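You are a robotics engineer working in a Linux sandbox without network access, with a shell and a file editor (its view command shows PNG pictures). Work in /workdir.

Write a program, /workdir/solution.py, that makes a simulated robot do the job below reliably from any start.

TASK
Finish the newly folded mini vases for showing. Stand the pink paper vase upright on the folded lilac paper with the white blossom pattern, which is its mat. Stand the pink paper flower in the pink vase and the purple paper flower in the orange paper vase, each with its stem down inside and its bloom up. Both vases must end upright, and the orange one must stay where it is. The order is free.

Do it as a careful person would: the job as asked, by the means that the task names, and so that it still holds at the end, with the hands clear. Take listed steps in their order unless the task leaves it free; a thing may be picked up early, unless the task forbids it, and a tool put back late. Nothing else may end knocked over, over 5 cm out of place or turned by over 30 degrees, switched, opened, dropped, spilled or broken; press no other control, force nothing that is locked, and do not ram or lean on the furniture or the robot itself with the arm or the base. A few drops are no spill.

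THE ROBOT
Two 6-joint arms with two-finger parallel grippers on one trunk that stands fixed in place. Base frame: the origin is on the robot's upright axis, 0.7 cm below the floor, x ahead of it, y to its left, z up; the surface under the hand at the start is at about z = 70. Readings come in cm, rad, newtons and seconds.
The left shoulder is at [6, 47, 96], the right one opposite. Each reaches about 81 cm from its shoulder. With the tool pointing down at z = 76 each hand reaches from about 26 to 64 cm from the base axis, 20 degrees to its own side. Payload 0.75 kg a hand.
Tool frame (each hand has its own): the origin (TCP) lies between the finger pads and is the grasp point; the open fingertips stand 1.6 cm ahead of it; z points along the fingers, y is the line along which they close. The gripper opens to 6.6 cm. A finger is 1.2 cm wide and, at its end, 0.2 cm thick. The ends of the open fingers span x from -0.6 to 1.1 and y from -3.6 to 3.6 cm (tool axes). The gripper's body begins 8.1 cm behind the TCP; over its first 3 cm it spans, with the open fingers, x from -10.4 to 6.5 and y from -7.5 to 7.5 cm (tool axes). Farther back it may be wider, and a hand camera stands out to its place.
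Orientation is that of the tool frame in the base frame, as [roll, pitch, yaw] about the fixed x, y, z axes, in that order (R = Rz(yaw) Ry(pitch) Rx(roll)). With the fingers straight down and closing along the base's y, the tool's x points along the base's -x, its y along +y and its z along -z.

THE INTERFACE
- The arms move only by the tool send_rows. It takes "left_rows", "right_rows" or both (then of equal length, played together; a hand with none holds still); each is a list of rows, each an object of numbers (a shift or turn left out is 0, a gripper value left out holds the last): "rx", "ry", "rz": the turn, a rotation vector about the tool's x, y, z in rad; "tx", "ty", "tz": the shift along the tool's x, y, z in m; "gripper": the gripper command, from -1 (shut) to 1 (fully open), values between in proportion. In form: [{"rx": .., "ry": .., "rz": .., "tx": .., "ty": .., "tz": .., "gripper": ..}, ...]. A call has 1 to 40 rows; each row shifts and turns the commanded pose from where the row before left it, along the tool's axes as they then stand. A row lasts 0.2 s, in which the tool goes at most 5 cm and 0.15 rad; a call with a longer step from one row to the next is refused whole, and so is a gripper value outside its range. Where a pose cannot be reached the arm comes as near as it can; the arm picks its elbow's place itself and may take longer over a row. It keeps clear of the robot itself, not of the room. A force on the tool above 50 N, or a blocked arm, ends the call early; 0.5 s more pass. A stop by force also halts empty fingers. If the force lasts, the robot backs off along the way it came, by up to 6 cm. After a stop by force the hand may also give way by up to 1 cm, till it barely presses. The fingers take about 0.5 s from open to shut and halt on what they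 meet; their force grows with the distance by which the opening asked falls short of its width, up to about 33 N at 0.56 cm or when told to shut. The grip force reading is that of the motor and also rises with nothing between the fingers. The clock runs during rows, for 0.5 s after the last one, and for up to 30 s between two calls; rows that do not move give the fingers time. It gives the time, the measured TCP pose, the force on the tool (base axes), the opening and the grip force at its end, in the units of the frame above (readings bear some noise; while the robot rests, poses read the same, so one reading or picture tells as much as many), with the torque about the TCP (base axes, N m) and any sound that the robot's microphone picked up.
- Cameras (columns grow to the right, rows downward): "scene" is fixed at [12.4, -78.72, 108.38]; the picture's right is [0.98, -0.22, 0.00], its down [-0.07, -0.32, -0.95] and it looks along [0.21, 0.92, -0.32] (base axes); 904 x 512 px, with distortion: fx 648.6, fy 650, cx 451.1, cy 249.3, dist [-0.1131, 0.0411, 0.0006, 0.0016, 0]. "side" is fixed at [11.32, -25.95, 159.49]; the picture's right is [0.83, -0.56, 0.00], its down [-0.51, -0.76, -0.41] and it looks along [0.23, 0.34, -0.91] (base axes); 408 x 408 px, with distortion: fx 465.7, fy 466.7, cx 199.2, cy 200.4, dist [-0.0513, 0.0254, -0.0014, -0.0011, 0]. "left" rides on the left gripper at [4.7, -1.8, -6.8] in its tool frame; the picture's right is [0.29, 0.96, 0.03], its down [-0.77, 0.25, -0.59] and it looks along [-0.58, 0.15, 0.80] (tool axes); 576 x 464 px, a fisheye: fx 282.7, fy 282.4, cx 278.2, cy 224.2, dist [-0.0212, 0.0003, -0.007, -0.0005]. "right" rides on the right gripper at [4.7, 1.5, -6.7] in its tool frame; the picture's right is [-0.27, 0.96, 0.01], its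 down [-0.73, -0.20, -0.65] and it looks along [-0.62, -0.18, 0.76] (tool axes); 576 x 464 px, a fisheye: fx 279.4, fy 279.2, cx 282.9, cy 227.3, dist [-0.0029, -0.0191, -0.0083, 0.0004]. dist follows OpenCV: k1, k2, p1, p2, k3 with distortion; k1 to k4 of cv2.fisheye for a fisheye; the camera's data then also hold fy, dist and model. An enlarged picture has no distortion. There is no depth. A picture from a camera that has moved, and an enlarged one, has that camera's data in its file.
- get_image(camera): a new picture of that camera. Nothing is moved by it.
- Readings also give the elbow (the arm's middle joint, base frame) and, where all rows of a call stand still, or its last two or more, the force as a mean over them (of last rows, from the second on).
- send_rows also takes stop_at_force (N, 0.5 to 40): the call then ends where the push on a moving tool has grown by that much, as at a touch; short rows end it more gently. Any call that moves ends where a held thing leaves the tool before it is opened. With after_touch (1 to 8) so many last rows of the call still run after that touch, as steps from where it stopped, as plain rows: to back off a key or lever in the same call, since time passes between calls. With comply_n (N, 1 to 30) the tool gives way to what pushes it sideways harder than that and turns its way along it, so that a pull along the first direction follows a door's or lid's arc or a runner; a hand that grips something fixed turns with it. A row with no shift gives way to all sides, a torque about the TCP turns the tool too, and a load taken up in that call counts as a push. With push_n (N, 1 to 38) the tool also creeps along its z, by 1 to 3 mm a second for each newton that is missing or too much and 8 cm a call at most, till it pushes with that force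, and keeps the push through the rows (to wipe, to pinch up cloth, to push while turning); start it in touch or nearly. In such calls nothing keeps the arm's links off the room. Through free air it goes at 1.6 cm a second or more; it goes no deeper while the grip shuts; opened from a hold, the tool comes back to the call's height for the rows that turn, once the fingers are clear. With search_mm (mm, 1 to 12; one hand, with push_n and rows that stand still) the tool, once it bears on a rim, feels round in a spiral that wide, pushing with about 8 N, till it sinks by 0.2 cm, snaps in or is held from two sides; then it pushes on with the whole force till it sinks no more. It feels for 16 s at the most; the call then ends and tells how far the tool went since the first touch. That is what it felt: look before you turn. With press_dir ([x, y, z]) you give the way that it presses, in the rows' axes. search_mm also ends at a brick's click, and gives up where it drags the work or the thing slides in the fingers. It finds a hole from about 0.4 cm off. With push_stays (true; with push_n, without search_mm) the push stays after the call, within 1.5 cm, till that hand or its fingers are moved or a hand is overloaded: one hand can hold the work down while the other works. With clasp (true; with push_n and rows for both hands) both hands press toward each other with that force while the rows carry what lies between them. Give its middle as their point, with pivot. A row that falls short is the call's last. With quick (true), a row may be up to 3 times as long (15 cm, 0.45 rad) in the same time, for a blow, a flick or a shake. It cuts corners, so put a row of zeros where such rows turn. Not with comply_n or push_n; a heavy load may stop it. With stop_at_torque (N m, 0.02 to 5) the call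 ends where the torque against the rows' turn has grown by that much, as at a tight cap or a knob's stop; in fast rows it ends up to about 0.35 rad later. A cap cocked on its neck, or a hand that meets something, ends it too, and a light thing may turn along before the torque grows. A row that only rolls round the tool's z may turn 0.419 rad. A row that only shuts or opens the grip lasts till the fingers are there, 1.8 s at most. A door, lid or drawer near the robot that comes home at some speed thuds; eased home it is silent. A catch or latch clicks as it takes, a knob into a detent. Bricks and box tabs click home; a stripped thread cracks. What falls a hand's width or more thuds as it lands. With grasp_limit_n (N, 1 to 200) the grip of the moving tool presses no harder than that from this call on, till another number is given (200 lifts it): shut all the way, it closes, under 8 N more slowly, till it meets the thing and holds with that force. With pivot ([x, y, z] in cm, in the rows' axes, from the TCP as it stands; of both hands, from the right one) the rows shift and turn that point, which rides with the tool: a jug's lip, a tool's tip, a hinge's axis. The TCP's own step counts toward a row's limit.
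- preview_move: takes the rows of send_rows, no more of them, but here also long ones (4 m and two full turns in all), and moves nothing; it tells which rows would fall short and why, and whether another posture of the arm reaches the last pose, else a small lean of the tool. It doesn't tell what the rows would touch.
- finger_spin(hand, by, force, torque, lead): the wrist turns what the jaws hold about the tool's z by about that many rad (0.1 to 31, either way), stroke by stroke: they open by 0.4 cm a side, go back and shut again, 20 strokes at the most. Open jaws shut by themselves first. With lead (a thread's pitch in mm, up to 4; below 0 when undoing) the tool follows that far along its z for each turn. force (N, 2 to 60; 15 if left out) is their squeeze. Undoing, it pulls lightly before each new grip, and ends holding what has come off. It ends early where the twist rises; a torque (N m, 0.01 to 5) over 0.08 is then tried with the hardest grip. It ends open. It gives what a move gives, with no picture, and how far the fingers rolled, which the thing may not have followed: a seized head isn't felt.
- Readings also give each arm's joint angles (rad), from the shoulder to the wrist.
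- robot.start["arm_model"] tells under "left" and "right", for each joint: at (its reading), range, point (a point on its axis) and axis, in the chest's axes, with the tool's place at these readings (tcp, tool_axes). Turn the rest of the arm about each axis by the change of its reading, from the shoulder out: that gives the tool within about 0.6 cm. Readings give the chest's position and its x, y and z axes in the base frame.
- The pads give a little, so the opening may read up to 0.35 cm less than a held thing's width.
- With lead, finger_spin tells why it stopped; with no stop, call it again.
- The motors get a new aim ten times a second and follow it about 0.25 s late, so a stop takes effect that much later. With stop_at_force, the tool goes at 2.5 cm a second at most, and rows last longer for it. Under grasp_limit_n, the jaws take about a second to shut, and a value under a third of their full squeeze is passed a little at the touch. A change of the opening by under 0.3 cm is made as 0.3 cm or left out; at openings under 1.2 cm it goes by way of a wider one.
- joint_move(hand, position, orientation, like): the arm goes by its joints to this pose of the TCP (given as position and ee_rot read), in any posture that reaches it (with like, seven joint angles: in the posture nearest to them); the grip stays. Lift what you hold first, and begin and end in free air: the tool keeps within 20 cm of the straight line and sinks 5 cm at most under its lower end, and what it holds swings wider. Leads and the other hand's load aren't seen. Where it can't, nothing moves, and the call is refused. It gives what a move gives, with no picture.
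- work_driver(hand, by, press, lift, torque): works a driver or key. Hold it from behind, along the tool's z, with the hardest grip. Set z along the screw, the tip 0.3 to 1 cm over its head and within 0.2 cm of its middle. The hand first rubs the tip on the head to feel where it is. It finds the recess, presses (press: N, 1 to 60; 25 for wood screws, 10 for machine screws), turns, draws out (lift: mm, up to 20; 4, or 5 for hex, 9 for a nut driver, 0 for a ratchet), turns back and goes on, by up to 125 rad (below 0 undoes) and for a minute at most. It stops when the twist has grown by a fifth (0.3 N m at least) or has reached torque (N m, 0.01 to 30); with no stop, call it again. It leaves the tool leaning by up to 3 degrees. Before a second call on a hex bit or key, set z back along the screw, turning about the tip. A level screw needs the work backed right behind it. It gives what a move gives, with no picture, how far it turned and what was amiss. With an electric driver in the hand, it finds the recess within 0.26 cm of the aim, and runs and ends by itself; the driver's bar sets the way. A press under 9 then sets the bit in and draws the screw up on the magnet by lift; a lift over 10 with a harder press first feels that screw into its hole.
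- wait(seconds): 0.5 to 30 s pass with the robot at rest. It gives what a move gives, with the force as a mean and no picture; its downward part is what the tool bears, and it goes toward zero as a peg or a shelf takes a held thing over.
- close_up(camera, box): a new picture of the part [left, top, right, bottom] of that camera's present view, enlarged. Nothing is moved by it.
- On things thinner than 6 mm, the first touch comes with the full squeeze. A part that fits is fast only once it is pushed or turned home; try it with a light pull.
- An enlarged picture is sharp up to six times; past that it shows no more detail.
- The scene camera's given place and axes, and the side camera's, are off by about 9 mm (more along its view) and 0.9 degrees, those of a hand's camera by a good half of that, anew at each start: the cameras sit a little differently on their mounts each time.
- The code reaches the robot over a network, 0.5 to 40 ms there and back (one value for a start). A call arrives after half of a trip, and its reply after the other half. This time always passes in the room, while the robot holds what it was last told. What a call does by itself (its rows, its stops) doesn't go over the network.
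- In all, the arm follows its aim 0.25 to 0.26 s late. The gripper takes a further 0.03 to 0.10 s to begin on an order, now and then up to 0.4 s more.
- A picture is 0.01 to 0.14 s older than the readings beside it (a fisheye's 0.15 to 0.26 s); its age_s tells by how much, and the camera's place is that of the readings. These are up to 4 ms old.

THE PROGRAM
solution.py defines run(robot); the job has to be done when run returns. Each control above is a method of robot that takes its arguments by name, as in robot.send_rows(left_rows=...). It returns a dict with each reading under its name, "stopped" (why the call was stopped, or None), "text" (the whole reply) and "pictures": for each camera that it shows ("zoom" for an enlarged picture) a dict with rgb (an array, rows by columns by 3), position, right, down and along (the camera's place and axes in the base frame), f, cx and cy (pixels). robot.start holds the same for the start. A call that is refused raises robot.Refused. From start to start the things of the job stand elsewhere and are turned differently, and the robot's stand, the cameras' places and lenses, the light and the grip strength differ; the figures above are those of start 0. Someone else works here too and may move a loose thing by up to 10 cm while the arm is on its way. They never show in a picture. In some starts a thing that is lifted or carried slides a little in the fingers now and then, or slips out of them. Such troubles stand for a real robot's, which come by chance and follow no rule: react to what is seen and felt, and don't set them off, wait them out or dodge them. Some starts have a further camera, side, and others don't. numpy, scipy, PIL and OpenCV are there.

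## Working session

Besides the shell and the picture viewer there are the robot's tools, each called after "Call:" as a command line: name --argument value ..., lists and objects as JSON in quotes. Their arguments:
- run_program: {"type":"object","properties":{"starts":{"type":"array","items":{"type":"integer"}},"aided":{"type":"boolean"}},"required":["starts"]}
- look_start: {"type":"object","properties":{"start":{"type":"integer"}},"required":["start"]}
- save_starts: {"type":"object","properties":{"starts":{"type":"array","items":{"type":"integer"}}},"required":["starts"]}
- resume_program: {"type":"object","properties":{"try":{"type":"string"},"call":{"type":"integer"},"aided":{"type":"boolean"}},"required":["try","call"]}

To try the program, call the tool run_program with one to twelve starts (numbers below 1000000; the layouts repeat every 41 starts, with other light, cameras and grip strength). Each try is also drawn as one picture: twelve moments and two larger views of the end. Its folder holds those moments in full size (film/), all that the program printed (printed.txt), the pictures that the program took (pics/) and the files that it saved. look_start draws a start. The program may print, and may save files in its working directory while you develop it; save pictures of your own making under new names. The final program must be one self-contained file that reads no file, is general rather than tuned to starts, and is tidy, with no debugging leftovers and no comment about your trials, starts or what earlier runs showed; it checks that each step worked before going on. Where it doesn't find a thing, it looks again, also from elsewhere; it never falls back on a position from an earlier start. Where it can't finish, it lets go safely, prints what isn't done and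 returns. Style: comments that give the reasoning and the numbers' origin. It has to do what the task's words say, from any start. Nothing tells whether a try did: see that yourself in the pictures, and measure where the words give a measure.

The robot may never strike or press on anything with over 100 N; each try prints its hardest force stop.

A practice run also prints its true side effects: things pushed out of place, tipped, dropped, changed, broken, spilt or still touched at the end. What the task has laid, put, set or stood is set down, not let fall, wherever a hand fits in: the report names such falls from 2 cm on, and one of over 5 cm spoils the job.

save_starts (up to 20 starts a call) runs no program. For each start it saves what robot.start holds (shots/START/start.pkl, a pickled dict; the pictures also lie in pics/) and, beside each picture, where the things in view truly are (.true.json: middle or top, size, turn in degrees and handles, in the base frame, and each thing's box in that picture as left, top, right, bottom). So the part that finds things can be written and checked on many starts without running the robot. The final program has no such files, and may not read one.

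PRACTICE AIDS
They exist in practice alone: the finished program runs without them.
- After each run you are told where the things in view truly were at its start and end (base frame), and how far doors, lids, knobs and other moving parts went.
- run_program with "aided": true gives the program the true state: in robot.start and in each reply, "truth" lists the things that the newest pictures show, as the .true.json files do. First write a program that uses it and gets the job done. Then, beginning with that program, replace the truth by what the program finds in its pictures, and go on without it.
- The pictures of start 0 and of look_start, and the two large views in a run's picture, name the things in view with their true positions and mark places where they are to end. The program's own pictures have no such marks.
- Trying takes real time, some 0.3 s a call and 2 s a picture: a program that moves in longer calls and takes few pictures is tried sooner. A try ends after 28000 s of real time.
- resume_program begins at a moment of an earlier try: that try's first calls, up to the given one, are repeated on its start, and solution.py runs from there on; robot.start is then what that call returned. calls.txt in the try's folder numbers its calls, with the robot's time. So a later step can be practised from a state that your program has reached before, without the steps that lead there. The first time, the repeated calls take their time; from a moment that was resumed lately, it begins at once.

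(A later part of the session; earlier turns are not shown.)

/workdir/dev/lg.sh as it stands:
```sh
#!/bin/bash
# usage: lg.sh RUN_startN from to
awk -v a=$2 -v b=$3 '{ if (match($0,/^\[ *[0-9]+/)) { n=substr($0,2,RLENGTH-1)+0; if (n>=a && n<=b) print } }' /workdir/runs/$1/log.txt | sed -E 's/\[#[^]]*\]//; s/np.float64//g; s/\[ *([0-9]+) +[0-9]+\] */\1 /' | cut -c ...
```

```bash
cd /workdir && cat src/5_scene.py
```

```text
# ---------------------------------------------------------------------------------------------
# Finding the things
# ---------------------------------------------------------------------------------------------

STEM_DOWN = turn(Y, -np.pi / 2)


class Thing:
    """Something to be moved, with the place where it was last seen."""

    def __init__(self, colour, vase=None):
        self.colour, self.vase = colour, vase       # a flower belongs in a vase
        self.name = f"the {colour} {type(self).__name__.lower()}"
        self.place = None
        self.found = False      # whether the latest look or search showed it
        self.planted = False    # whether it was last seen standing in its vase

    @property
    def holder(self):
        return self.place and self.place.holder

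    def pose(self):
        return self.place.pose()

    def upright(self):
        return self.pose()[2, 2] > 0.96


class Vase(Thing):
    shape = VASE
    area = 18       # cm2 of its colour in a picture
    width = 4.3     # the most that it measures between the fingers
    symmetries = turn(Z, circle(4))
    # The ways it can rest: as it should, and knocked over onto a face or an edge.
    attitudes = (turn(Z, circle(16)[:4]),
                 np.concatenate([turn(Z, circle(16)) @ turn(Y, 1.65) @ turn(Z, roll)
                                 for roll in (0, np.pi / 4)]))
    balls = np.array([(0, 0, 1.6, 2.5), (0, 0, 3.6, 2.4)])      # centres and radii that fill it


class Flower(Thing):
    shape = FLOWER
    area = 6
    width = 1.66
    symmetries = turn(Z, [0.0])
    attitudes = (turn(Z, circle(30)), turn(Z, circle(30)) @ turn(X, np.pi))     # face up, face down
    balls = np.array([(-4.4, 0, 0.5, 0.7), (-3.2, -0.1, 0.5, 0.7), (-1.9, 0, 0.5, 0.9),
                      (-0.4, 0.2, 0.5, 1.1), (1.0, 0, 0.5, 0.7), (3.1, 0, 0.5, 2.0)])


Mat = namedtuple("Mat", "pose length")      # x runs along it; a square folded in half
MAT_HEIGHT = 0.2        # the upper sheet bulges a little


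class Scene:
    """What the cameras show of the table."""

    def __init__(self, robot, estimate, arms):
        self.estimate, self.arms = estimate, arms
        riders = {arm.name: arm for arm in arms}
        self.cameras = [Camera(robot, name, estimate, riders.get(name))
                        for name in robot.start["pictures"]]
        orange, pink = Vase("orange"), Vase("pink")
        self.things = [orange, pink, Flower("pink", pink), Flower("purple", orange)]
        self.mat = None
        self.mat_found = False
        self.clutter = np.zeros((0, 3))
        self.footholds = []     # x and y of places where something has rested

    def survey(self):
        pictures = self.overview()
        for thing in self.things:
            self.locate(thing, pictures)
        self.mat_found = self.find_mat(pictures)
        self.map_clutter(pictures)
        resting = [thing.pose() for thing in self.things if thing.found]
        for pose in resting + [self.mat.pose] * self.mat_found if self.mat else resting:
            if all(length(pose[:2, 3] - known) > 5 for known in self.footholds):
                self.footholds.append(pose[:2, 3])

    def middle(self):
        """The middle of the work: of the things seen, or else where the fixed cameras look."""
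        spots = [origin(thing.pose()) for thing in self.things if thing.place]
        return np.mean(spots or [self.on_table(camera, Z) for camera in self.cameras
                                 if not camera.arm], 0)

    def on_table(self, camera, ray, height=0.0):
        """Where a ray of a camera comes down to this height over the table."""
        pose = camera.pose()
        ray = pose[:3, :3] @ ray
        return origin(pose) + ray * (self.estimate.table + height - pose[2, 3]) / min(ray[2], -0.01)

    def points(self, thing, own=None):
        own = thing.shape.points if own is None else np.asarray(own)
        return carried(thing.pose(), own * self.estimate.scale)

    def height(self, thing):
        """Of a thing's lowest point over the table."""
        return self.points(thing)[:, 2].min() - self.estimate.table

    def inside_mat(self, points):
        """How far points lie inside the mat's edge; negative outside."""
        own = np.abs(carried(inverse(self.mat.pose), points)[..., :2])
        return (self.mat.length / np.array([2, 4]) - own).min(-1)

    def camera_of(self, arm):
        return next(camera for camera in self.cameras if camera.arm is arm)

    def overview(self):
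        return {camera: camera.picture() for camera in self.cameras}

    # Vases and flowers

    def fit(self, camera, picture, shape, colour, guesses):
        fitter = OutlineFitter(picture, shape, colour, self.estimate.scale)
        return fitter.best(inverse(camera.pose()) @ guesses, 2.5)

    def measure(self, thing, shape, guesses):
        """Fit a shape near the guesses with every camera, and note the place. False if in vain."""
        points = carried(guesses, shape.points * self.estimate.scale).reshape(-1, 3)
        fits = {}
        for camera in self.cameras:
            picture = camera.close_up(points, 3.0 if len(guesses) == 1 else 1.5)
            fit = picture and self.fit(camera, picture, shape, thing.colour, guesses)
            # The less of it shows, the better that part has to match.
            if fit and fit.seen > max(0.2, 0.95 - fit.match):
                fits[camera] = fit
        return self.note(thing, fits)

    def look(self, thing):
        """Measure a thing anew near its last place."""
        guesses = thing.pose()[None]
        if thing.holder:        # it may have swung about the line between the fingertips
            tips = thing.holder.tool() @ shift(FINGERTIP)
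            guesses = tips @ turn(Y, np.linspace(-0.9, 0.9, 13)) @ inverse(tips) @ guesses
        return self.measure(thing, thing.shape, guesses)

    def look_in_vase(self, flower):
        """Measure a flower that has settled against its vase's rim, leaning and turned any way."""
        if not (flower.vase.place and flower.vase.upright()):
            return False
        bloom = FLOWER.coloured_middle * self.estimate.scale
        leans = turn([(0, 0, 0), Y, -Y, Z, -Z, 2 * Z, -2 * Z], 0.27)[:, None] @ turn(X, circle(12))
        return self.measure(flower, FLOWER_TOP, (
            flower.vase.pose() @ shift((bloom[0] - STEM_END * self.estimate.scale) * Z)
            @ STEM_DOWN @ leans.reshape(-1, 4, 4) @ shift(-bloom)))

    def locate(self, thing, pictures=None):
        """Find a thing that no hand holds: where it was, in its vase, or anywhere else."""
        if thing.place and not thing.planted and self.look(thing):
            return True
        thing.planted = bool(thing.place and thing.vase and self.look_in_vase(thing))
        return thing.planted or self.search(thing, pictures or self.overview())

    def search(self, thing, pictures):
        """Look for a thing wherever a picture shows a patch of its colour. False if in vain."""
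        fits = {}
        for camera, whole in pictures.items():
            for spot in self.patches(thing, camera, whole)[:3]:
                fit = self.examine(thing, camera, spot)
                # More must show than in a look, as other things have the same colours.
                if fit and fit.seen > 0.55 and fit.match > 0.65:
                    fits[camera] = fit
                    break
        return self.note(thing, fits)

    def patches(self, thing, camera, picture):
        """Spots within reach that show the thing's colour, the likeliest size first."""
        mask = cv2.morphologyEx(picture.mask(thing.colour), cv2.MORPH_CLOSE, np.ones((3, 3)))
        _, _, stats, centres = cv2.connectedComponentsWithStats((mask > 0.5).astype(np.uint8))
        ranked = []
        for pixels, centre in zip(stats[1:, cv2.CC_STAT_AREA], centres[1:]):
            spot = self.on_table(camera, picture.ray(centre), thing.shape.coloured_middle[2])
            area = pixels * (length(spot - origin(camera.pose())) / picture.focal[0]) ** 2
            oddness = abs(np.log(area / thing.area / self.estimate.scale ** 2))
            if oddness < 1.7 and min(length(spot - arm.shoulder) for arm in self.arms) < 110:
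                ranked.append((oddness + length(spot - self.middle()) / 50, spot))
        return [spot for _, spot in sorted(ranked, key=lambda pair: pair[0])]

    def examine(self, thing, camera, spot):
        """The best fit of a thing, in any attitude, to a close-up of one spot."""
        picture = camera.close_up(spot[None], 1.1 * np.ptp(thing.shape.points, axis=0).max())
        if not picture:
            return None
        # Until things have been seen, the table's height and so their distance is vague.
        known = any(other.place for other in self.things)
        factors = np.array([0.93, 1.07] if known else [0.75, 0.87, 1, 1.15, 1.33])
        eye = origin(camera.pose())
        spots = shift(eye + (spot - eye) * factors[:, None])[:, None]
        back = shift(-thing.shape.coloured_middle * self.estimate.scale)
        fits = [self.fit(camera, picture, thing.shape, thing.colour,
                         (spots @ attitudes @ back).reshape(-1, 4, 4)) for attitudes in thing.attitudes]
        return max((fit for fit in fits if fit), key=lambda fit: fit.seen, default=None)

    def note(self, thing, fits):
        """Give a thing a new place from the fits of one moment."""
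        def agreeing(pose):
            for camera, fit in fits.items():
                twins = fit.pose @ thing.symmetries
                angles = length(difference(camera.pose() @ twins, pose)[:, 3:])
                if angles.min() < 0.5:
                    yield camera, fit._replace(pose=twins[angles.argmin()])

        thing.found = False
        if fits:
            pose = max((camera.pose() @ fit.pose for camera, fit in
                        sorted(fits.items(), key=lambda pair: -pair[1].seen)),
                       key=lambda pose: sum(fit.seen ** 2 for _, fit in agreeing(pose)))
            place = self.new_place(thing, pose)
            if self.estimate.add([Sighting(camera, place, fit, self.estimate.scale)
                                  for camera, fit in agreeing(pose)]):
                thing.place, thing.found = place, True
        return thing.found

    def new_place(self, thing, pose):
        if thing.holder:        # it can slide and swing along the fingers' faces, hardly across
            return Place(self.estimate, thing.pose(), [0.6, 0.25, 0.6, 0.2, 0.4, 0.2], thing.holder)
        if pose[2, 2] < 0.96:
            return Place(self.estimate, pose, [3, 3, 3, 0.5, 0.5, 0.5])
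        # What rests the right way up stands level on the table, or nearly level on the mat.
        on_mat = self.mat and self.inside_mat(carried(pose, thing.shape.points)).max() > 0
        height, play = (MAT_HEIGHT, 0.15) if on_mat else (0.0, 0.04)
        level = (shift((*pose[:2, 3], self.estimate.table + height))
                 @ turn(Z, np.arctan2(pose[1, 0], pose[0, 0])))
        return Place(self.estimate, level, [30, 30, play, play / 4, play / 4, 1])

    def sight_fingers(self, arm):
        """Tie a hand's camera to its fingers, which show against the bright table."""
        camera = self.camera_of(arm)
        shape = finger_shape(arm.gap)
        picture = camera.close_up(carried(arm.tool(), shape.points), 1.0)
        guess = inverse(camera.pose()) @ arm.tool()
        fit = picture and OutlineFitter(picture, shape, None, 1.0).best(
            shift(np.outer([-1, 0, 1], Z)) @ guess, 0.8)
        if fit and fit.seen > 0.5:
            place = Place(self.estimate, arm.tool(), [0.01] * 3 + [0.002] * 3, arm)
            self.estimate.add([Sighting(camera, place, fit)])

    # The mat and whatever else is on the table

    def grid(self, middle, half, step, height):
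        offsets = np.arange(-half, half + step / 2, step)
        x, y = np.meshgrid(middle[0] + offsets, middle[1] + offsets)
        return np.dstack([x, y, np.full_like(x, self.estimate.table + height)])

    def lilac_map(self, pictures, grid):
        """How lilac the table is at each grid point (0 to 1), and whether any camera sees it."""
        total, weight = np.zeros((2, *grid.shape[:2]), np.float32)
        for camera, picture in pictures.items():
            pixels, inside = camera.pixels(grid)
            red, green, blue = cv2.split(picture.rgb)
            # Lilac has more red and blue than green; red paper that shines has more red only.
            tinge = np.minimum(red + blue - 2 * green, 4 * (blue - green)) / (red + blue + 0.01)
            tinge = sampled(tinge, pixels)
            pale = ((picture.value > 0.4) & (picture.saturation < 0.27)
                    & (picture.mask("pink") < 0.2)).astype(np.float32)
            plain = inside & (sampled(cv2.erode(pale, np.ones((5, 5))), pixels) > 0.5)
            if plain.any():
                # The print fades from a tinge of 0.15 to 0.05 over the table's own.
                total += plain * ramp(tinge - np.percentile(tinge[plain], 40), 0, 0.07)
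                weight += plain
        return total / np.maximum(weight, 1), weight > 0

    def find_mat(self, pictures):
        """Look for the mat where it last lay, and else round the most lilac patch."""
        if self.mat and self.outline_mat(pictures, origin(self.mat.pose)):
            return True
        grid = self.grid(self.middle(), 50, 0.5, MAT_HEIGHT)
        lilac, _ = self.lilac_map(pictures, grid)
        standing_out = cv2.blur(lilac, (11, 11)) - cv2.blur(lilac, (51, 51))
        return self.outline_mat(pictures, grid.reshape(-1, 3)[standing_out.argmax()])

    def outline_mat(self, pictures, spot):
        """Find the 2:1 rectangle that best outlines what is lilac near a spot."""
        grid = self.grid(spot, 18, 0.25, MAT_HEIGHT)
        lilac, seen = self.lilac_map(pictures, grid)
        votes = (seen * (lilac - 0.35)).astype(np.float32)
        offsets = self.grid((0, 0), 12, 0.25, 0)
        best = 0
        for side, angle in itertools.product(np.arange(12, 20.5, 0.7), circle(120)[:60]):
            own = np.abs(offsets @ turn(Z, angle)[:3, :2])
            area = ramp((side / np.array([2, 4]) - own).min(-1), -0.125, 0.125)
            scores = cv2.filter2D(votes, -1, area.astype(np.float32), borderType=cv2.BORDER_CONSTANT)
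            # Over a third of it must be seen lilac.
            if scores.max() > max(best, 0.22 * area.sum()):
                best = scores.max()
                self.mat = Mat(shift(grid.reshape(-1, 3)[scores.argmax()]) @ turn(Z, angle), side)
        return bool(best)

    def map_clutter(self, pictures):
        """Points over the table that every camera shows in one colour: something stands there."""
        grid = np.concatenate([self.grid(self.middle(), 45, 1.0, height) for height in range(2, 15)])
        witnesses, free, hues = 0, False, 0
        for camera, picture in pictures.items():
            pixels, inside = camera.pixels(grid)
            coloured = (picture.saturation > 0.38) & (picture.value > 0.08)
            hue = np.dstack([np.cos(np.radians(picture.hue)), np.sin(np.radians(picture.hue))])
            # Blurring keeps thin things from being lost between cameras that are a little off.
            hue = sampled(cv2.blur(hue * coloured[..., None], (5, 5)), pixels)
            shows = inside & (length(hue) > 0.05)
            free = free | inside & ~shows & (sampled(picture.value, pixels) > 0.4)
            witnesses = witnesses + shows
            hues = hues + unit(hue + 1e-9) * shows[..., None]
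        points = grid[~free & (witnesses > 1) & (length(hues) > 0.93 * witnesses)]
        for thing in self.things:
            if thing.place and len(points):
                points = points[cKDTree(self.points(thing)).query(points)[0] > 2.5]
        # Pale things, such as the swabs in a vase, may stand out of whatever is tall.
        tall = points[points[:, 2] > self.estimate.table + 3.5]
        self.clutter = np.concatenate([points, tall + 3.5 * Z])
```

```bash
cd /workdir && cat src/6_plan.py src/7_job.py
```

```text
# ---------------------------------------------------------------------------------------------
# Choosing grips, goals and routes
# ---------------------------------------------------------------------------------------------

STANDOFF = 7.0      # a hand stops this far from a thing to look: past its top, with 3 cm to spare
# The beam that bears the arms, and 1 cm round it: the robot shuns it by its own, inexact readings.
BEAM = np.array([(-25, -63, 76), (18, 63, 84.5)])

Move = namedtuple("Move", "cost arm grip target")       # grip: the tool in the thing's frame


def backed_off(tool, distance=STANDOFF):
    """The tool drawn back half way between its own axis and straight up."""
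    return shift(distance * unit(Z - tool[..., :3, 2])) @ tool


def withdrawn(tool):
    """The tool drawn back along its own axis, which frees the fingers from a thing's sides."""
    return tool @ shift(-STANDOFF * Z)


def shortfall(value, enough):
    """The cost of having less than enough: 0 if there is enough, 1 if there is nothing."""
    return np.maximum(1 - value / enough, 0) ** 2


class Planner:
    """Costs of hand poses for one arm, given where everything else now stands."""

    def __init__(self, scene, arm, ignored=()):
        self.scene, self.arm = scene, arm
        scale = scene.estimate.scale
        centres, radii = arm.other.balls(arm.other.joints, arm.other.gap)
        # The other arm may not be calibrated yet, and a fixed camera has a stand.
        self.balls = [*zip(centres[::2], radii[::2] + 3)]
        self.balls += [(origin(camera.pose()), 10) for camera in scene.cameras if not camera.arm]
        for thing in scene.things:
            if thing.place and not thing.holder and thing not in ignored:
                self.balls += zip(scene.points(thing, thing.balls[:, :3]), thing.balls[:, 3] * scale)
        self.clutter = cKDTree(scene.clutter)

    def crowding(self, centres, radii):
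        """The cost of balls being near known things, the beam or clutter."""
        gaps = length(centres - centres.clip(*BEAM))
        for centre, radius in self.balls:
            gaps = np.minimum(gaps, length(centres - centre) - radius)
        gap = (gaps - radii).min(-1)
        # The clutter is mapped on the large side, so it is shunned but not forbidden.
        loose_gap = (self.clutter.query(centres, distance_upper_bound=8)[0] - radii).min(-1)
        return 6 * shortfall(gap, 2.5) + 100 * (gap < 0) + 3 * shortfall(loose_gap, 2.5)

    def strain(self, joints, gap):
        """The cost of postures; 100 or more where the arm can't or mustn't take them."""
        leeway = self.arm.leeway(joints)
        cost = 2 * shortfall(leeway.clip(0), 0.4) + 1000.0 * (leeway < 0)
        able = leeway >= 0
        if able.any():
            centres, radii = self.arm.balls(joints[able], gap)
            # The fingertips' four balls are left out: they are meant to come down to the table.
            height = (centres[..., 2] - radii)[:, 4:].min(-1) - self.scene.estimate.table
            cost[able] += self.crowding(centres, radii) + 6 * shortfall(height, 2.5) + 100 * (height < 0.3)
        return cost

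    def cost(self, tools, gap, above=None):
        """The cost of taking a thing at these tool poses or, from above, of setting it down."""
        stops = [backed_off(tools)] if above is None else [above, withdrawn(tools)]
        joints = self.arm.solve(np.array([tools, *stops]))
        flips = np.abs(joints - joints[0]).max((0, -1)) > 1.0
        # A margin for the corrections that the next look will bring.
        tight = self.arm.leeway(joints).min(0) < 0.08
        return self.strain(joints, gap).max(0) + 100 * flips + 8 * tight

    def route(self, goal, load=None):
        """The cheapest of several ways to a pose: straight or joint by joint, low or high."""
        arm, scale = self.arm, self.scene.estimate.scale
        start, end = arm.tool(), arm.solve(goal)
        times = np.linspace(0, 1, 41)[1:, None]
        arch = np.sin(np.pi / 2 * np.minimum(ramp(times, 0, 0.25), ramp(times, 1, 0.75)))
        shares = (1 - np.cos(np.pi * ramp(times, 0.05, 0.95))) / 2
        straight = nudged(start, difference(goal, start) * shares)
        paths, costs, present = [], [], self.strain(arm.joints[None], arm.gap)
        for lift in (0, 3, 6, 10, 15, 22):
            swung = arm.joints + (end - arm.joints) * shares
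            swung[:, 1:2] -= arch * lift / 50       # the shoulder lifts the hand at some 50 cm
            paths += [arm.solve(shift(arch * lift * Z) @ straight), swung]
        for path in paths:
            tools = arm.tool(path)
            cost = self.strain(path, arm.gap)
            if load:
                centres = carried(tools @ inverse(start) @ load.pose(), load.balls[:, :3] * scale)
                radii = load.balls[:, 3] * scale
                height = (centres[..., 2] - radii).min(-1) - self.scene.estimate.table
                # Clear of the table, but no higher than need be, in case it slips.
                cost += self.crowding(centres, radii + 0.5) + 6 * shortfall(height, 1.5) + height / 20
            # An arm that is too near to something or to its limits may leave, in the way's first third.
            leaving = np.logical_and.accumulate(cost[:13] >= 100)
            cost[:13] -= leaving * np.minimum(cost[:13], present + 200) // 100 * 100
            steps = np.abs(np.diff([arm.joints, *path], axis=0)).max(1)
            way = length(np.diff(origin(tools), axis=0)).sum()
            costs.append(cost.max() + cost.mean() + way / 100 + steps.sum() / 5 + 1000 * (steps.max() > 0.4))
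        if min(costs) >= 100:
            raise Setback(f"no clear way for the {arm.name} arm")
        return paths[np.argmin(costs)]


def opening(thing, scale):
    """How far the fingers open to take a thing: 1 cm to spare on each side, if they can."""
    return min(thing.width * scale + 2.0, FULL_GAP)


def grips(thing, scale):
    """Tool poses in the thing's frame that take it as it now lies, and what each one costs."""
    down = turn(Y, np.pi) @ shift(-FINGERTIP)
    if isinstance(thing, Vase):
        # Across two faces or two edges. The fingers' ends can snag the thin wall, so the hand
        # leans and reaches past the middle. From straight above it only takes the stiffer edges.
        rounds, leans = np.meshgrid(range(8), np.radians([-65, -52, -40, -27, 0, 27, 40, 52, 65]))
        beyond = np.where(leans == 0, 0.5, 2.7)[..., None] * scale
        poses = (shift(3.2 * scale * Z) @ turn(Z, rounds * np.pi / 4) @ turn(Y, leans)
                 @ shift(-beyond * Z) @ down)
        costs = 2 * (np.abs(leans) - 0.7) ** 2 + np.where(rounds % 2, 0, 0.3 + 100 * (leans == 0))
    else:
        # The bare stem is too thin to be pinched unharmed, and the domed bloom squeezes out. So the
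        # fingers close across the stem and the leaf's tip, square to the stem's bend there. Their
        # lower corner stays 3 mm over the table, whichever face of the flower is up.
        leans, sides, skews = np.meshgrid(np.radians([-40, -25, 0, 12, 20, 28, 35, 42]),
                                          circle(2), [0, -0.3, 0.3])
        spot = shift(scale * np.array([-0.3, 0.24, 0])) @ turn(Z, 0.14)
        if thing.pose()[2, 2] < 0:
            spot = spot @ shift(STEM_DEPTH * scale * Z) @ turn(X, np.pi)
        height = 0.3 + TIP_WIDTH / 2 * np.abs(np.sin(leans))[..., None]
        poses = spot @ shift(height * Z) @ turn(Z, skews) @ turn(Y, leans) @ turn(Z, sides) @ down
        # With its camera on the stem's side, the hand later sees the stem go into the vase.
        # A skew grip is less sure, and is only for where the hand has no room otherwise.
        costs = 4 * (np.abs(leans) - 0.49) ** 2 + 0.6 * (sides > 0) + 5 * (skews != 0)
    poses, costs = poses.reshape(-1, 4, 4), costs.ravel()
    usable = (costs < 100) & (np.abs((thing.pose() @ poses)[:, 2, 1]) < 0.4)    # closing sideways
    return poses[usable], costs[usable]


class Target:
    """Offers poses for a thing, with their costs. The thing comes down to one of them in stages,
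    at the heights that "rises" gives, and "look" measures the target anew at each stage."""

    vase = None
    play = 1.0      # how far out of line a thing may be to go on to the next stage

    def raised(self, pose, rise):
        return shift(rise * Z) @ pose


class OnMat(Target):
    def __init__(self, scene):
        self.scene = scene

    def poses(self, grip):
        """In the mat's middle if that can be; 4 mm high, as paper that is pressed on slides off."""
        along, angles = (grid.ravel() for grid in np.meshgrid([0, -0.2, 0.2], circle(24)))
        spots = np.outer(along * self.scene.mat.length, X) + 0.4 * Z
        return self.scene.mat.pose @ shift(spots) @ turn(Z, angles), 10 * np.abs(along)

    def rises(self, grip):
        return 2.5, 1.0

    def look(self):
        return self.scene.find_mat(self.scene.overview())


class InVase(Target):
    play = 0.25

    def __init__(self, scene, vase):
        self.scene, self.vase = scene, vase

    def at_rim(self, grip):
        """The flower's x at the rim, once the fingertips are 3 mm from it or the end from the floor."""
        corners = carried(grip, FINGERTIP + np.outer([-0.5, 0.5], TIP_WIDTH * X))
        return min(*corners[:, 0], (STEM_END + VASE_HEIGHT - 0.2) * self.scene.estimate.scale) - 0.3

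    def poses(self, grip):
        """Stem and leaf have most room square to the mouth's sides. A flower that tips onto an
        opening finger drags the vase over, so it leans 10 degrees away from the hand, and stands
        2.5 mm towards it to have room to tip clear."""
        scale, side = self.scene.estimate.scale, -np.sign(grip[2, 2])
        centre = np.array([self.at_rim(grip), 0.25 * scale, (STEM_DEPTH / 2 - 0.25 * side) * scale])
        leaning = STEM_DOWN @ turn(Y, np.radians(10) * side) @ shift(-centre)
        mouth = self.vase.pose() @ shift(VASE_HEIGHT * scale * Z)
        return mouth @ turn(Z, circle(24)) @ leaning, 0.6 * np.sin(2 * circle(24)) ** 2

    def raised(self, pose, rise):
        return pose @ shift(rise * X)

    def rises(self, grip):
        """With the stem's end well over the rim, just over it, and inside."""
        depth = self.at_rim(grip) - STEM_END * self.scene.estimate.scale
        return depth + 3.5, depth + 1.0, depth / 2

    def look(self):
        return self.scene.locate(self.vase) and self.vase.upright()


class OnTable(Target):
    def __init__(self, spots, costs):
        self.spots, self.costs = spots, costs

    def poses(self, grip):
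        return self.spots, self.costs

    def rises(self, grip):
        return (2.5,)

    def look(self):
        return True


def free_spots(scene, thing, resting):
    """Poses to set a thing down in for a while, as it rested before, and their costs. They lie
    between places where things have stood, so they are surely on the table."""
    between = [a + (b - a) * share for a, b in itertools.product(scene.footholds, repeat=2)
               for share in np.linspace(0, 1, 7)]
    spots = np.unique(np.round(np.array(between) / 4) * 4, axis=0)
    poses = (shift(np.column_stack([spots, np.full(len(spots), 0.1)]))[:, None]
             @ turn(Z, circle(12)) @ shift(-origin(resting) * (X + Y)) @ resting).reshape(-1, 4, 4)
    scale = scene.estimate.scale
    centres, radii = carried(poses, thing.balls[:, :3] * scale), thing.balls[:, 3] * scale + 1
    costs = Planner(scene, thing.holder or scene.arms[0], [thing]).crowding(centres, radii)
    if scene.mat:
        costs += 5 * (scene.inside_mat(centres) + radii > 0).any(-1)
    free = costs <= max(costs.min(), 99)
    return poses[free], costs[free]


def goal_costs(planner, thing, target, grip):
    scale = planner.scene.estimate.scale
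    poses, costs = target.poses(grip)
    costs = costs + planner.crowding(carried(poses, thing.balls[:, :3] * scale), thing.balls[:, 3] * scale)
    above = target.raised(poses, target.rises(grip)[0])
    return poses, costs + planner.cost(poses @ grip, opening(thing, scale), above @ grip)


def best_move(scene, thing, target, earlier):
    """The cheapest move to the target or, if two moves cost much less, the first of these.

    Each earlier move of this thing makes its grip dearer, and each detour a further one, so that
    the job doesn't go round in circles.
    """
    detour_cost = 3.0 * (1 + sum(isinstance(move.target, OnTable) for move in earlier))
    gap = opening(thing, scene.estimate.scale)
    holds, hold_costs = grips(thing, scene.estimate.scale)
    planners = [Planner(scene, arm, [thing]) for arm in scene.arms]
    taking = np.array([planner.cost(thing.pose() @ holds, gap) for planner in planners]) + hold_costs
    for move in earlier:
        taking[scene.arms.index(move.arm)] += 2.5 * shortfall(length(difference(holds, move.grip)), 0.6)
    putting = np.array([[goal_costs(Planner(scene, arm, [thing, target.vase]), thing, target, grip)[1].min()
                         for grip in holds] for arm in scene.arms])
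    choices = [(target, taking + putting)]
    if (taking + putting).min() > taking.min() + detour_cost:
        spots, spot_costs = free_spots(scene, thing, thing.pose())
        there = np.array([[planner.cost(spots @ grip, gap) for grip in holds] for planner in planners])
        onward = spot_costs + (there + (hold_costs + putting)[..., None]).min((0, 1))
        choices.append((OnTable(spots, onward), taking + (there + onward).min(-1) + detour_cost))
    moves = [Move(cost, scene.arms[arm], holds[hold], goal)
             for goal, costs in choices for (arm, hold), cost in np.ndenumerate(costs) if cost < 100]
    for move in sorted(moves, key=lambda move: move.cost):
        with contextlib.suppress(Setback):
            Planner(scene, move.arm).route(backed_off(thing.pose() @ move.grip))
            return move
    raise Setback(f"no hand can take {thing.name} to its place")


def lookout(scene, arm, reach):
    """A pose at this distance from the shoulder from which the hand's camera faces the work,
    clear of it and of the fixed cameras' lines of sight."""
    middle = scene.middle()
    aside = np.linspace(-1.2, 1.2, 13)
    bearings = np.arctan2(*(middle - arm.shoulder)[1::-1]) + aside
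    spots = arm.shoulder + reach * turn(Z, bearings)[:, :3, 0] + 8 * Z
    # The camera is toed in, to look through between the fingers.
    along = scene.camera_of(arm).mount[:3, 2]
    headings = np.arctan2(*(middle - spots).T[1::-1]) - np.arctan2(along[1], -along[0])
    tools = shift(spots) @ turn(Z, headings) @ turn(Y, np.pi - 0.3)
    joints = arm.solve(tools)
    centres, radii = arm.balls(joints, FULL_GAP)
    ends = [middle] + [origin(thing.pose()) for thing in scene.things if thing.place]
    sights = np.concatenate([np.linspace(origin(camera.pose()), end, 40) for end in ends
                             for camera in scene.cameras if not camera.arm])
    view = (cKDTree(sights).query(centres)[0] - radii).min(-1)
    costs = (Planner(scene, arm).strain(joints, FULL_GAP) + 3 * shortfall(view, 10)
             + 8 * shortfall(length((spots - middle)[:, :2]), 40) + 0.5 * aside ** 2)
    return tools[costs.argmin()]


# ---------------------------------------------------------------------------------------------
# The job
# ---------------------------------------------------------------------------------------------

TRIES = 7       # rounds for each of the three steps
VANTAGES = (24, 33, 42)     # distances of the lookouts from the shoulders


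def apart(pose, other):
    """How far a thing has moved, with its turn counted at 5 cm from its middle."""
    return length(difference(pose, other) * (1, 1, 1, 5, 5, 5))


def persist(action, *arguments):
    """Repeat a harmless short move that a stop has cut off."""
    for _ in range(3):
        with contextlib.suppress(Setback):
            return action(*arguments)


class Job:
    def __init__(self, robot):
        self.estimate = Estimate()
        self.arms = [Arm(robot, name, self.estimate) for name in ("left", "right")]
        self.arms[0].other, self.arms[1].other = self.arms[::-1]
        self.scene = Scene(robot, self.estimate, self.arms)
        # The pink vase comes first, while it is still empty and steady.
        self.steps = self.scene.things[1:]
        self.moves = {thing: [] for thing in self.steps}

    def work(self):
        """Look at the whole table and do the next thing that is due, till nothing is."""
        tries, doubts = dict.fromkeys(self.steps, 0), 0
        while True:
            self.stand_back(VANTAGES[doubts % len(VANTAGES)])
            self.scene.survey()
            thing = next((t for t in self.steps if not self.done(t) and tries[t] < TRIES), None)
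            if not thing:
                return
            tries[thing] += 1
            place_found = thing.vase.found if thing.vase else self.scene.mat_found
            if thing.planted or not (thing.found and place_found):
                print(f"Looking again for {thing.name} and its place.")
                doubts += 1
                continue
            try:
                self.advance(thing)
            except Setback as setback:
                print(f"Setback: {setback}.")

    def done(self, thing):
        scene, scale = self.scene, self.estimate.scale
        if not thing.found:
            return False
        if not thing.vase:      # its foot, 1.65 to each side, is to be on the mat
            return scene.mat and thing.upright() and scene.inside_mat(origin(thing.pose()))[0] > 1.65 * scale
        if not (thing.planted and thing.vase.found and thing.vase.upright()):
            return False
        # At rest, only a stem in the vase holds the bloom up there, leaning by 35 degrees at most.
        bloom = carried(inverse(thing.vase.pose()), scene.points(thing, FLOWER.coloured_middle))[0] / scale
        return length(bloom[:2]) < 3.7 and VASE_HEIGHT + 1 < bloom[2] < VASE_HEIGHT + 4.5

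    def report(self):
        undone = [f"{thing.name} is not seen standing "
                  + (f"in {thing.vase.name}" if thing.vase else "on its mat")
                  for thing in self.steps if not self.done(thing)]
        print("Not done: " + "; ".join(undone) + "." if undone else "Both vases are ready for showing.")

    def advance(self, thing):
        """Move a thing to its place, or at least to a handier one."""
        scene = self.scene
        if thing.vase and not thing.vase.upright():
            raise Setback(f"{thing.vase.name} is not upright")
        target = InVase(scene, thing.vase) if thing.vase else OnMat(scene)
        move = best_move(scene, thing, target, self.moves[thing])
        self.moves[thing].append(move)
        resting = thing.pose()
        self.take(move.arm, thing, move.grip)
        # What cannot be brought there is put aside; what cannot be put aside is simply lowered.
        for attempt in range(5):
            target = move.target if attempt < 3 else OnTable(*free_spots(scene, thing, resting))
            try:
                self.bring(thing, target)
                thing.planted = bool(target.vase)
                break
            except Setback as setback:
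                print(f"Setback: {setback}.")
            if not thing.holder:
                break
        else:
            self.lower(thing)
        self.release(move.arm, thing)

    def travel(self, arm, goal):
        arm.follow(Planner(self.scene, arm).route(goal), BRISK)

    def stand_back(self, reach):
        """Bring both hands to their lookouts; one may have to wait for the other to make room."""
        for arm in 2 * self.arms:
            goal = lookout(self.scene, arm, reach)
            if length(origin(goal) - origin(arm.tool())) > 6:
                with contextlib.suppress(Setback):
                    self.travel(arm, goal)
                    arm.open_to(FULL_GAP)       # the hand's camera looks through between the fingers

    def take(self, arm, thing, grip):
        scene, gap = self.scene, opening(thing, self.estimate.scale)
        arm.open_to(FULL_GAP)
        self.travel(arm, backed_off(thing.pose() @ grip))
        scene.sight_fingers(arm)
        clear, higher = arm.tool(), 0.0
        try:
            for _ in range(3):
                arm.open_to(gap)
                for distance in (2.5, 0.0, 0.0):        # the last look is with the fingers in place
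                    before = thing.pose()
                    if not scene.locate(thing) and distance or apart(thing.pose(), before) > 2:
                        raise Setback(f"{thing.name} is no longer where it was")
                    arm.settle(shift(higher * Z) @ backed_off(thing.pose() @ grip, distance))
                felt = arm.pinch(thing.width * self.estimate.scale)
                lying = thing.place
                if felt:
                    thing.place = Place(self.estimate, thing.pose(), [1] * 6, arm)
                else:
                    arm.open_to(gap)
                persist(arm.glide, shift(2.5 * Z) @ arm.tool())
                if felt and self.check_hold(thing) or thing.holder:
                    return
                thing.place = lying
                # Fingers that felt something yet lift nothing have dragged on the table;
                # those that felt nothing have passed over the leaf.
                higher += 0.15 if felt else -0.1
            raise Setback(f"{thing.name} does not come up with the hand")
        except Setback:
            persist(arm.glide, clear)
            raise

    def check_hold(self, thing):
        """Measure how a thing sits in the hand. False if it isn't seen there; it has lost its
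        holder then, unless it is still felt."""
        scene, arm = self.scene, thing.holder
        if scene.look(thing):
            gaps = (length(scene.points(thing, thing.balls[:, :3]) - carried(arm.tool(), FINGERTIP))
                    - thing.balls[:, 3] * self.estimate.scale)
            if gaps.min() < 0.7 and (scene.height(thing) > 0.6 or arm.squeeze > TOUCHING):
                return True
        if thing.found or arm.squeeze < TOUCHING:
            thing.place = Place(self.estimate, thing.pose(), [1] * 6)
        return False

    def bring(self, thing, target):
        """Carry a held thing over the target and lower it in stages, ready to be let go."""
        arm = thing.holder
        grip = inverse(thing.pose()) @ arm.tool()
        poses, costs = goal_costs(Planner(self.scene, arm, [target.vase]), thing, target, grip)
        if costs.min() >= 100:
            raise Setback(f"{thing.name} cannot be brought there as it sits in the hand")
        goal = poses[costs.argmin()]
        above = target.raised(goal, target.rises(grip)[0]) @ grip
        path = Planner(self.scene, arm).route(above, thing)
        try:
            arm.follow(path, LADEN)
            self.descend(thing, target, goal)
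        except Setback:
            if thing.holder and self.check_hold(thing) or thing.holder:
                persist(arm.glide, shift(max(above[2, 3] - arm.tool()[2, 3], 0) * Z) @ arm.tool())
            raise

    def descend(self, thing, target, goal):
        arm, stage = thing.holder, 0
        for _ in range(8):
            # To set a thing down it is enough to feel it; for the vase's mouth it has to be seen.
            if not self.check_hold(thing) and (target.vase or not thing.holder):
                raise Setback(f"{thing.name} is not seen in the {arm.name} hand")
            in_view = target.look()
            grip = inverse(thing.pose()) @ arm.tool()
            poses, rises = target.poses(grip)[0], (*target.rises(grip), 0.0)
            if not in_view or apart(poses, goal).min() > 3:
                raise Setback(f"the place for {thing.name} is no longer where it was")
            goal = poses[apart(poses, goal).argmin()]
            # From the first stage to the second there is nothing in the way; below, it must be in line.
            off = difference(target.raised(goal, rises[stage]), thing.pose())
            if stage == 0 or length(off * (1, 1, 0, 4, 4, 0)) < target.play:
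                stage += 1
            arm.settle(target.raised(goal, rises[stage]) @ grip)
            if not rises[stage]:
                return
        raise Setback(f"{thing.name} does not come into line with its place")

    def lower(self, thing):
        """Lower a held thing straight down, as far as nothing is in the way."""
        scene, arm = self.scene, thing.holder
        drops = np.linspace(0, scene.height(thing) - 0.2, 30)[:, None] * Z
        centres = scene.points(thing, thing.balls[:, :3]) - drops[:, None]
        planner = Planner(scene, arm)
        costs = (planner.crowding(centres, thing.balls[:, 3] * self.estimate.scale)
                 + planner.strain(arm.solve(shift(-drops) @ arm.tool()), arm.gap))
        free = np.logical_and.accumulate(costs < 100).sum()
        if free:
            persist(arm.glide, shift(-drops[free - 1]) @ arm.tool())

    def release(self, arm, thing):
        thing.place = Place(self.estimate, thing.pose(), [1] * 6)
        # A bloom may come to lean on a finger. Opening wide would then drag it and the vase along.
        arm.open_to(arm.gap + LOOSE if thing.planted else opening(thing, self.estimate.scale))
        for goal in (withdrawn(arm.tool()), backed_off(arm.tool())):
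            if arm.line(goal) is not None:
                return persist(arm.glide, goal)


def run(robot):
    job = Job(robot)
    job.work()
    job.report()
```

```bash
cd /workdir && cat runs/040_start65/printed.txt | tail -30; dev/lg.sh 040_start65 215 540 190
```

```text
Both vases are ready for showing.
215 note pink flower planted True  err right:0.7 left:0.9 of 4 at [67.7, -17.3, 83.7] tilt 77 TRUE off [0.2, -0.5, 0.2] tilt 76
219 note purple flower True  err scene:1.1 right:1.2 left:0.6 side:2.2 of 4 at [54.7, -2.1, 79.2] tilt 0 TRUE off [0.3, -0.5, 0.1] tilt 0
219 mat True ([67.6, -16.7, 78.8], (16.9), ('TRUE off', [-0.2, -0.3, 0.1]))
219 table 78.63 scale 1.046 clutter 2099
219 MOVE the purple flower right OnTable cost 11.0 z [0.64, 0.09, -0.77] x [-0.76, -0.11, -0.64] 0.9s
220 travel right [53.2, -5.2, 87.2] off [-0.02, -0.13, -0.15] q [0.6, 0.77, 1.18, 0.62, 0.75, -0.96]
221 fingers #221:0.92/0.92 [(0.8)]
226 note purple flower True  err scene:1.0 right:3.1 left:1.1 side:1.8 of 4 at [54.7, -2.1, 79.3] tilt 0 TRUE off [0.3, -0.5, 0.2] tilt 0
232 settle 6 calls; off [-0.09, -0.07, -0.25] F [16.4, 11.0, -6.5]
236 note purple flower True  err scene:0.7 right:2.0 left:3.4 side:1.5 of 4 at [54.8, -2.1, 79.3] tilt 1 TRUE off [0.4, -0.5, 0.2] tilt 0
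238 settle 2 calls; off [0.02, -0.03, -0.09] F [-20.0, -13.5, 4.5]
242 note purple flower True  err scene:0.8 right:1.3 left:0.9 side:1.2 of 4 at [54.7, -2.1, 79.3] tilt 0 TRUE off [0.3, -0.5, 0.2] tilt 0
247 settle 5 calls; off [-0.09, 0.02, -0.01] F [3.3, 1.1, -7.5]
277 pinch 1.28:0.0 1.08:0.1 1.19:0.0 0.97:0.0 False d -0.01 low 0.58
284 note purple flower True  err scene:0.6 right:1.2 left:0.9 side:1.3 of 4 at [55.3, -0.4, 79.3] tilt 0 TRUE off [0.4, -0.5, 0.2] tilt 0
288 settle 4 calls; off [-0.08, 0.05, -0.01] F [0.6, -1.6, 4.8]
292 note purple flower True  err scene:0.6 right:2.3 left:0.9 side:1.5 of 4 at [55.3, -0.4, 79.3] tilt 0 TRUE off [0.4, -0.5, 0.2] tilt 0
293 settle 1 calls; off [-0.03, 0.05, -0.05] F [-17.7, -13.7, 5.3]
297 note purple flower True  err scene:0.5 right:1.2 left:0.6 side:1.2 of 4 at [55.3, -0.4, 79.3] tilt 0 TRUE off [0.4, -0.5, 0.2] tilt 0
298 settle 1 calls; off [-0.02, -0.06, -0.08] F [11.9, 9.1, -7.5]
310 pinch 1.83:0.2 1.57:0.6 1.75:0.0 1.53:1.6 True d -0.00 low 0.07
315 note purple flower held True  err scene:2.2 right:2.1 left:1.3 side:3.0 of 4 at [55.2, 0.0, 81.8] tilt 1 TRUE off [0.4, -0.4, 0.1] tilt 0 tip [-0.61, 0.15, 0.42] z [0.62, 0.13, -0.77] F 
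320 note purple flower held True  err scene:2.2 right:1.3 left:2.8 side:4.3 of 4 at [52.0, -7.9, 81.8] tilt 0 TRUE off [0.3, -0.4, 0.1] tilt 1 tip [-0.62, 0.15, 0.41] z [0.62, 0.13, -0.77] F
321 settle 1 calls; off [-0.01, 0.04, -0.03] F [5.9, 2.3, 4.3]
325 travel right [25.9, -33.5, 104.0] off [-0.21, -0.13, 0.69] q [0.49, -0.59, 2.17, 0.13, 1.29, -0.37]
327 SURVEY
335 note orange vase True  err scene:1.5 right:1.2 side:1.4 of 3 at [69.9, 13.8, 81.5] tilt 0 TRUE off [0.5, -0.5, 0.1] tilt 0
339 note pink vase True  err scene:0.9 right:1.2 left:6.4 side:1.6 of 4 at [67.3, -18.0, 81.6] tilt 3 TRUE off [0.3, -0.6, 0.1] tilt 2
343 note pink flower planted True  err scene:0.8 right:0.9 left:1.4 of 4 at [67.8, -17.3, 83.7] tilt 77 TRUE off [0.3, -0.5, 0.2] tilt 76
347 note purple flower True  err scene:0.6 right:1.3 left:2.7 side:2.7 of 4 at [52.0, -8.0, 79.2] tilt 0 TRUE off [0.3, -0.4, 0.1] tilt 0
347 mat True ([67.4, -17.0, 78.9], (17.6), ('TRUE off', [-0.4, -0.6, 0.2]))
347 table 78.66 scale 1.046 clutter 1976
347 MOVE the purple flower left InVase cost 7.4 z [-0.61, -0.29, -0.74] x [-0.67, -0.32, 0.67] 1.0s
348 travel left [50.1, -4.9, 86.8] off [-0.03, 0.14, -0.86] q [0.8, 0.88, 1.02, 0.39, 0.58, 2.58]
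349 fingers #349:1.00/1.00 [(0.6)]
354 note purple flower True  err scene:0.5 right:1.2 left:2.5 side:3.1 of 4 at [51.8, -7.9, 79.3] tilt 0 TRUE off [0.1, -0.3, 0.2] tilt 0
360 settle 6 calls; off [-0.06, 0.03, -0.3] F [-1.5, 2.0, -4.5]
364 note purple flower True  err scene:0.8 right:1.2 left:2.2 side:2.8 of 4 at [51.7, -7.9, 79.3] tilt 0 TRUE off [0.0, -0.3, 0.2] tilt 0
370 settle 6 calls; off [0.1, -0.2, 0.5] F [1.8, -3.4, 9.7]
374 note purple flower True  err scene:3.1 left:1.4 side:4.3 of 4 at [52.2, -8.5, 79.2] tilt 0 TRUE off [0.1, -0.2, 0.1] tilt 0
380 settle 6 calls; off [-0.03, -0.13, 0.41] F [-6.8, 5.8, 10.4]
387 TEXT ["left hand out of reach, approached as far as the arm can: row 1 (row 1: the arm can't take that pose from this posture; short by 0.0 cm and 0.052 rad)"]
410 pinch 1.30:0.0 1.10:0.0 1.21:0.1 1.00:0.1 False d 0.01 low 0.76
418 note purple flower True  err scene:1.5 right:2.1 left:1.4 side:3.5 of 4 at [51.5, -9.5, 79.2] tilt 1 TRUE off [0.0, -0.2, 0.1] tilt 1
424 settle 6 calls; off [0.13, -0.15, 0.88] F [-19.4, 21.4, 3.5]
428 note purple flower True  err scene:1.9 right:5.5 left:1.8 side:3.4 of 4 at [51.5, -9.5, 79.2] tilt 0 TRUE off [-0.0, -0.2, 0.1] tilt 1
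434 settle 6 calls; off [0.32, -0.31, 1.48] F [1.5, -3.3, 4.2]
438 note purple flower True  err scene:3.2 right:7.0 left:1.4 side:4.1 of 4 at [51.5, -9.5, 79.2] tilt 1 TRUE off [-0.0, -0.2, 0.1] tilt 1
444 settle 6 calls; off [0.34, -0.25, 1.48] F [1.7, -1.3, 4.3]
465 pinch 1.57:0.0 1.28:0.2 1.46:0.0 1.24:1.8 True d -0.01 low 1.06
470 note purple flower held True  err scene:2.7 right:4.4 left:1.0 of 3 at [51.0, -8.9, 83.1] tilt 2 TRUE off [0.0, -0.2, 0.0] tilt 2 tip [-1.42, -0.08, 1.51] z [-0.66, -0.13, -0.74] F 1.9
475 note purple flower held True  err scene:4.1 right:4.0 left:1.7 side:4.1 of 4 at [70.3, 13.7, 94.0] tilt 80 TRUE off [0.2, -0.2, 0.3] tilt 80 tip [-1.36, -0.07, 1.33] z [-0.66, -0.13, -0.
479 note orange vase True  err scene:1.5 right:0.9 left:1.4 of 3 at [69.6, 14.1, 81.5] tilt 0 TRUE off [0.2, -0.2, 0.1] tilt 0
485 settle 6 calls; off [-0.03, -0.04, 0.56] F [-32.1, 16.1, -3.4]
489 note purple flower held True  err scene:6.4 right:4.3 left:1.7 side:4.3 of 4 at [70.1, 13.6, 91.0] tilt 80 TRUE off [0.1, -0.2, 0.4] tilt 79 tip [-1.36, -0.07, 1.28] z [-0.66, -0.13, -0.
493 note orange vase True  err scene:1.3 right:0.9 left:1.6 of 3 at [69.6, 14.2, 81.5] tilt 0 TRUE off [0.2, -0.1, 0.1] tilt 0
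499 settle 6 calls; off [0.1, -0.14, 0.88] F [-14.3, 6.4, 1.6]
503 note purple flower held True  err left:0.8 side:4.1 of 4 at [70.1, 13.8, 88.8] tilt 74 TRUE off [0.2, -0.2, 0.2] tilt 73 tip [-1.53, -0.06, 1.28] z [-0.58, -0.04, -0.82] F 1.5
507 note orange vase True  err scene:1.4 right:0.6 left:1.6 of 3 at [69.2, 14.0, 81.5] tilt 0 TRUE off [0.1, -0.2, 0.1] tilt 0
513 settle 6 calls; off [-0.28, 0.01, 0.21] F [-16.8, 9.0, 2.2]
517 note purple flower held True  err right:4.8 left:1.6 side:3.1 of 4 at [69.1, 13.7, 88.2] tilt 80 TRUE off [0.1, -0.2, 0.1] tilt 79 tip [-1.53, -0.08, 1.26] z [-0.57, -0.03, -0.82] F 1.6
521 note orange vase True  err scene:1.4 right:0.9 left:1.4 of 3 at [68.9, 14.0, 81.5] tilt 0 TRUE off [0.1, -0.1, 0.1] tilt 0
527 settle 6 calls; off [0.1, -0.02, 0.68] F [-14.2, 10.4, 2.7]
529 PRINT REL v0/0.1 f64/z-0.3 y-0.3>0.1 q45
530 travel left [24.9, 32.2, 104.0] off [-0.3, 0.39, 1.23] q [0.55, -0.64, 2.19, 0.15, 1.26, -0.46]
532 SURVEY
540 note orange vase True  err scene:1.5 right:1.1 left:1.3 side:1.5 of 4 at [68.8, 13.9, 81.5] tilt 0 TRUE off [0.1, -0.1, 0.1] tilt 0
```

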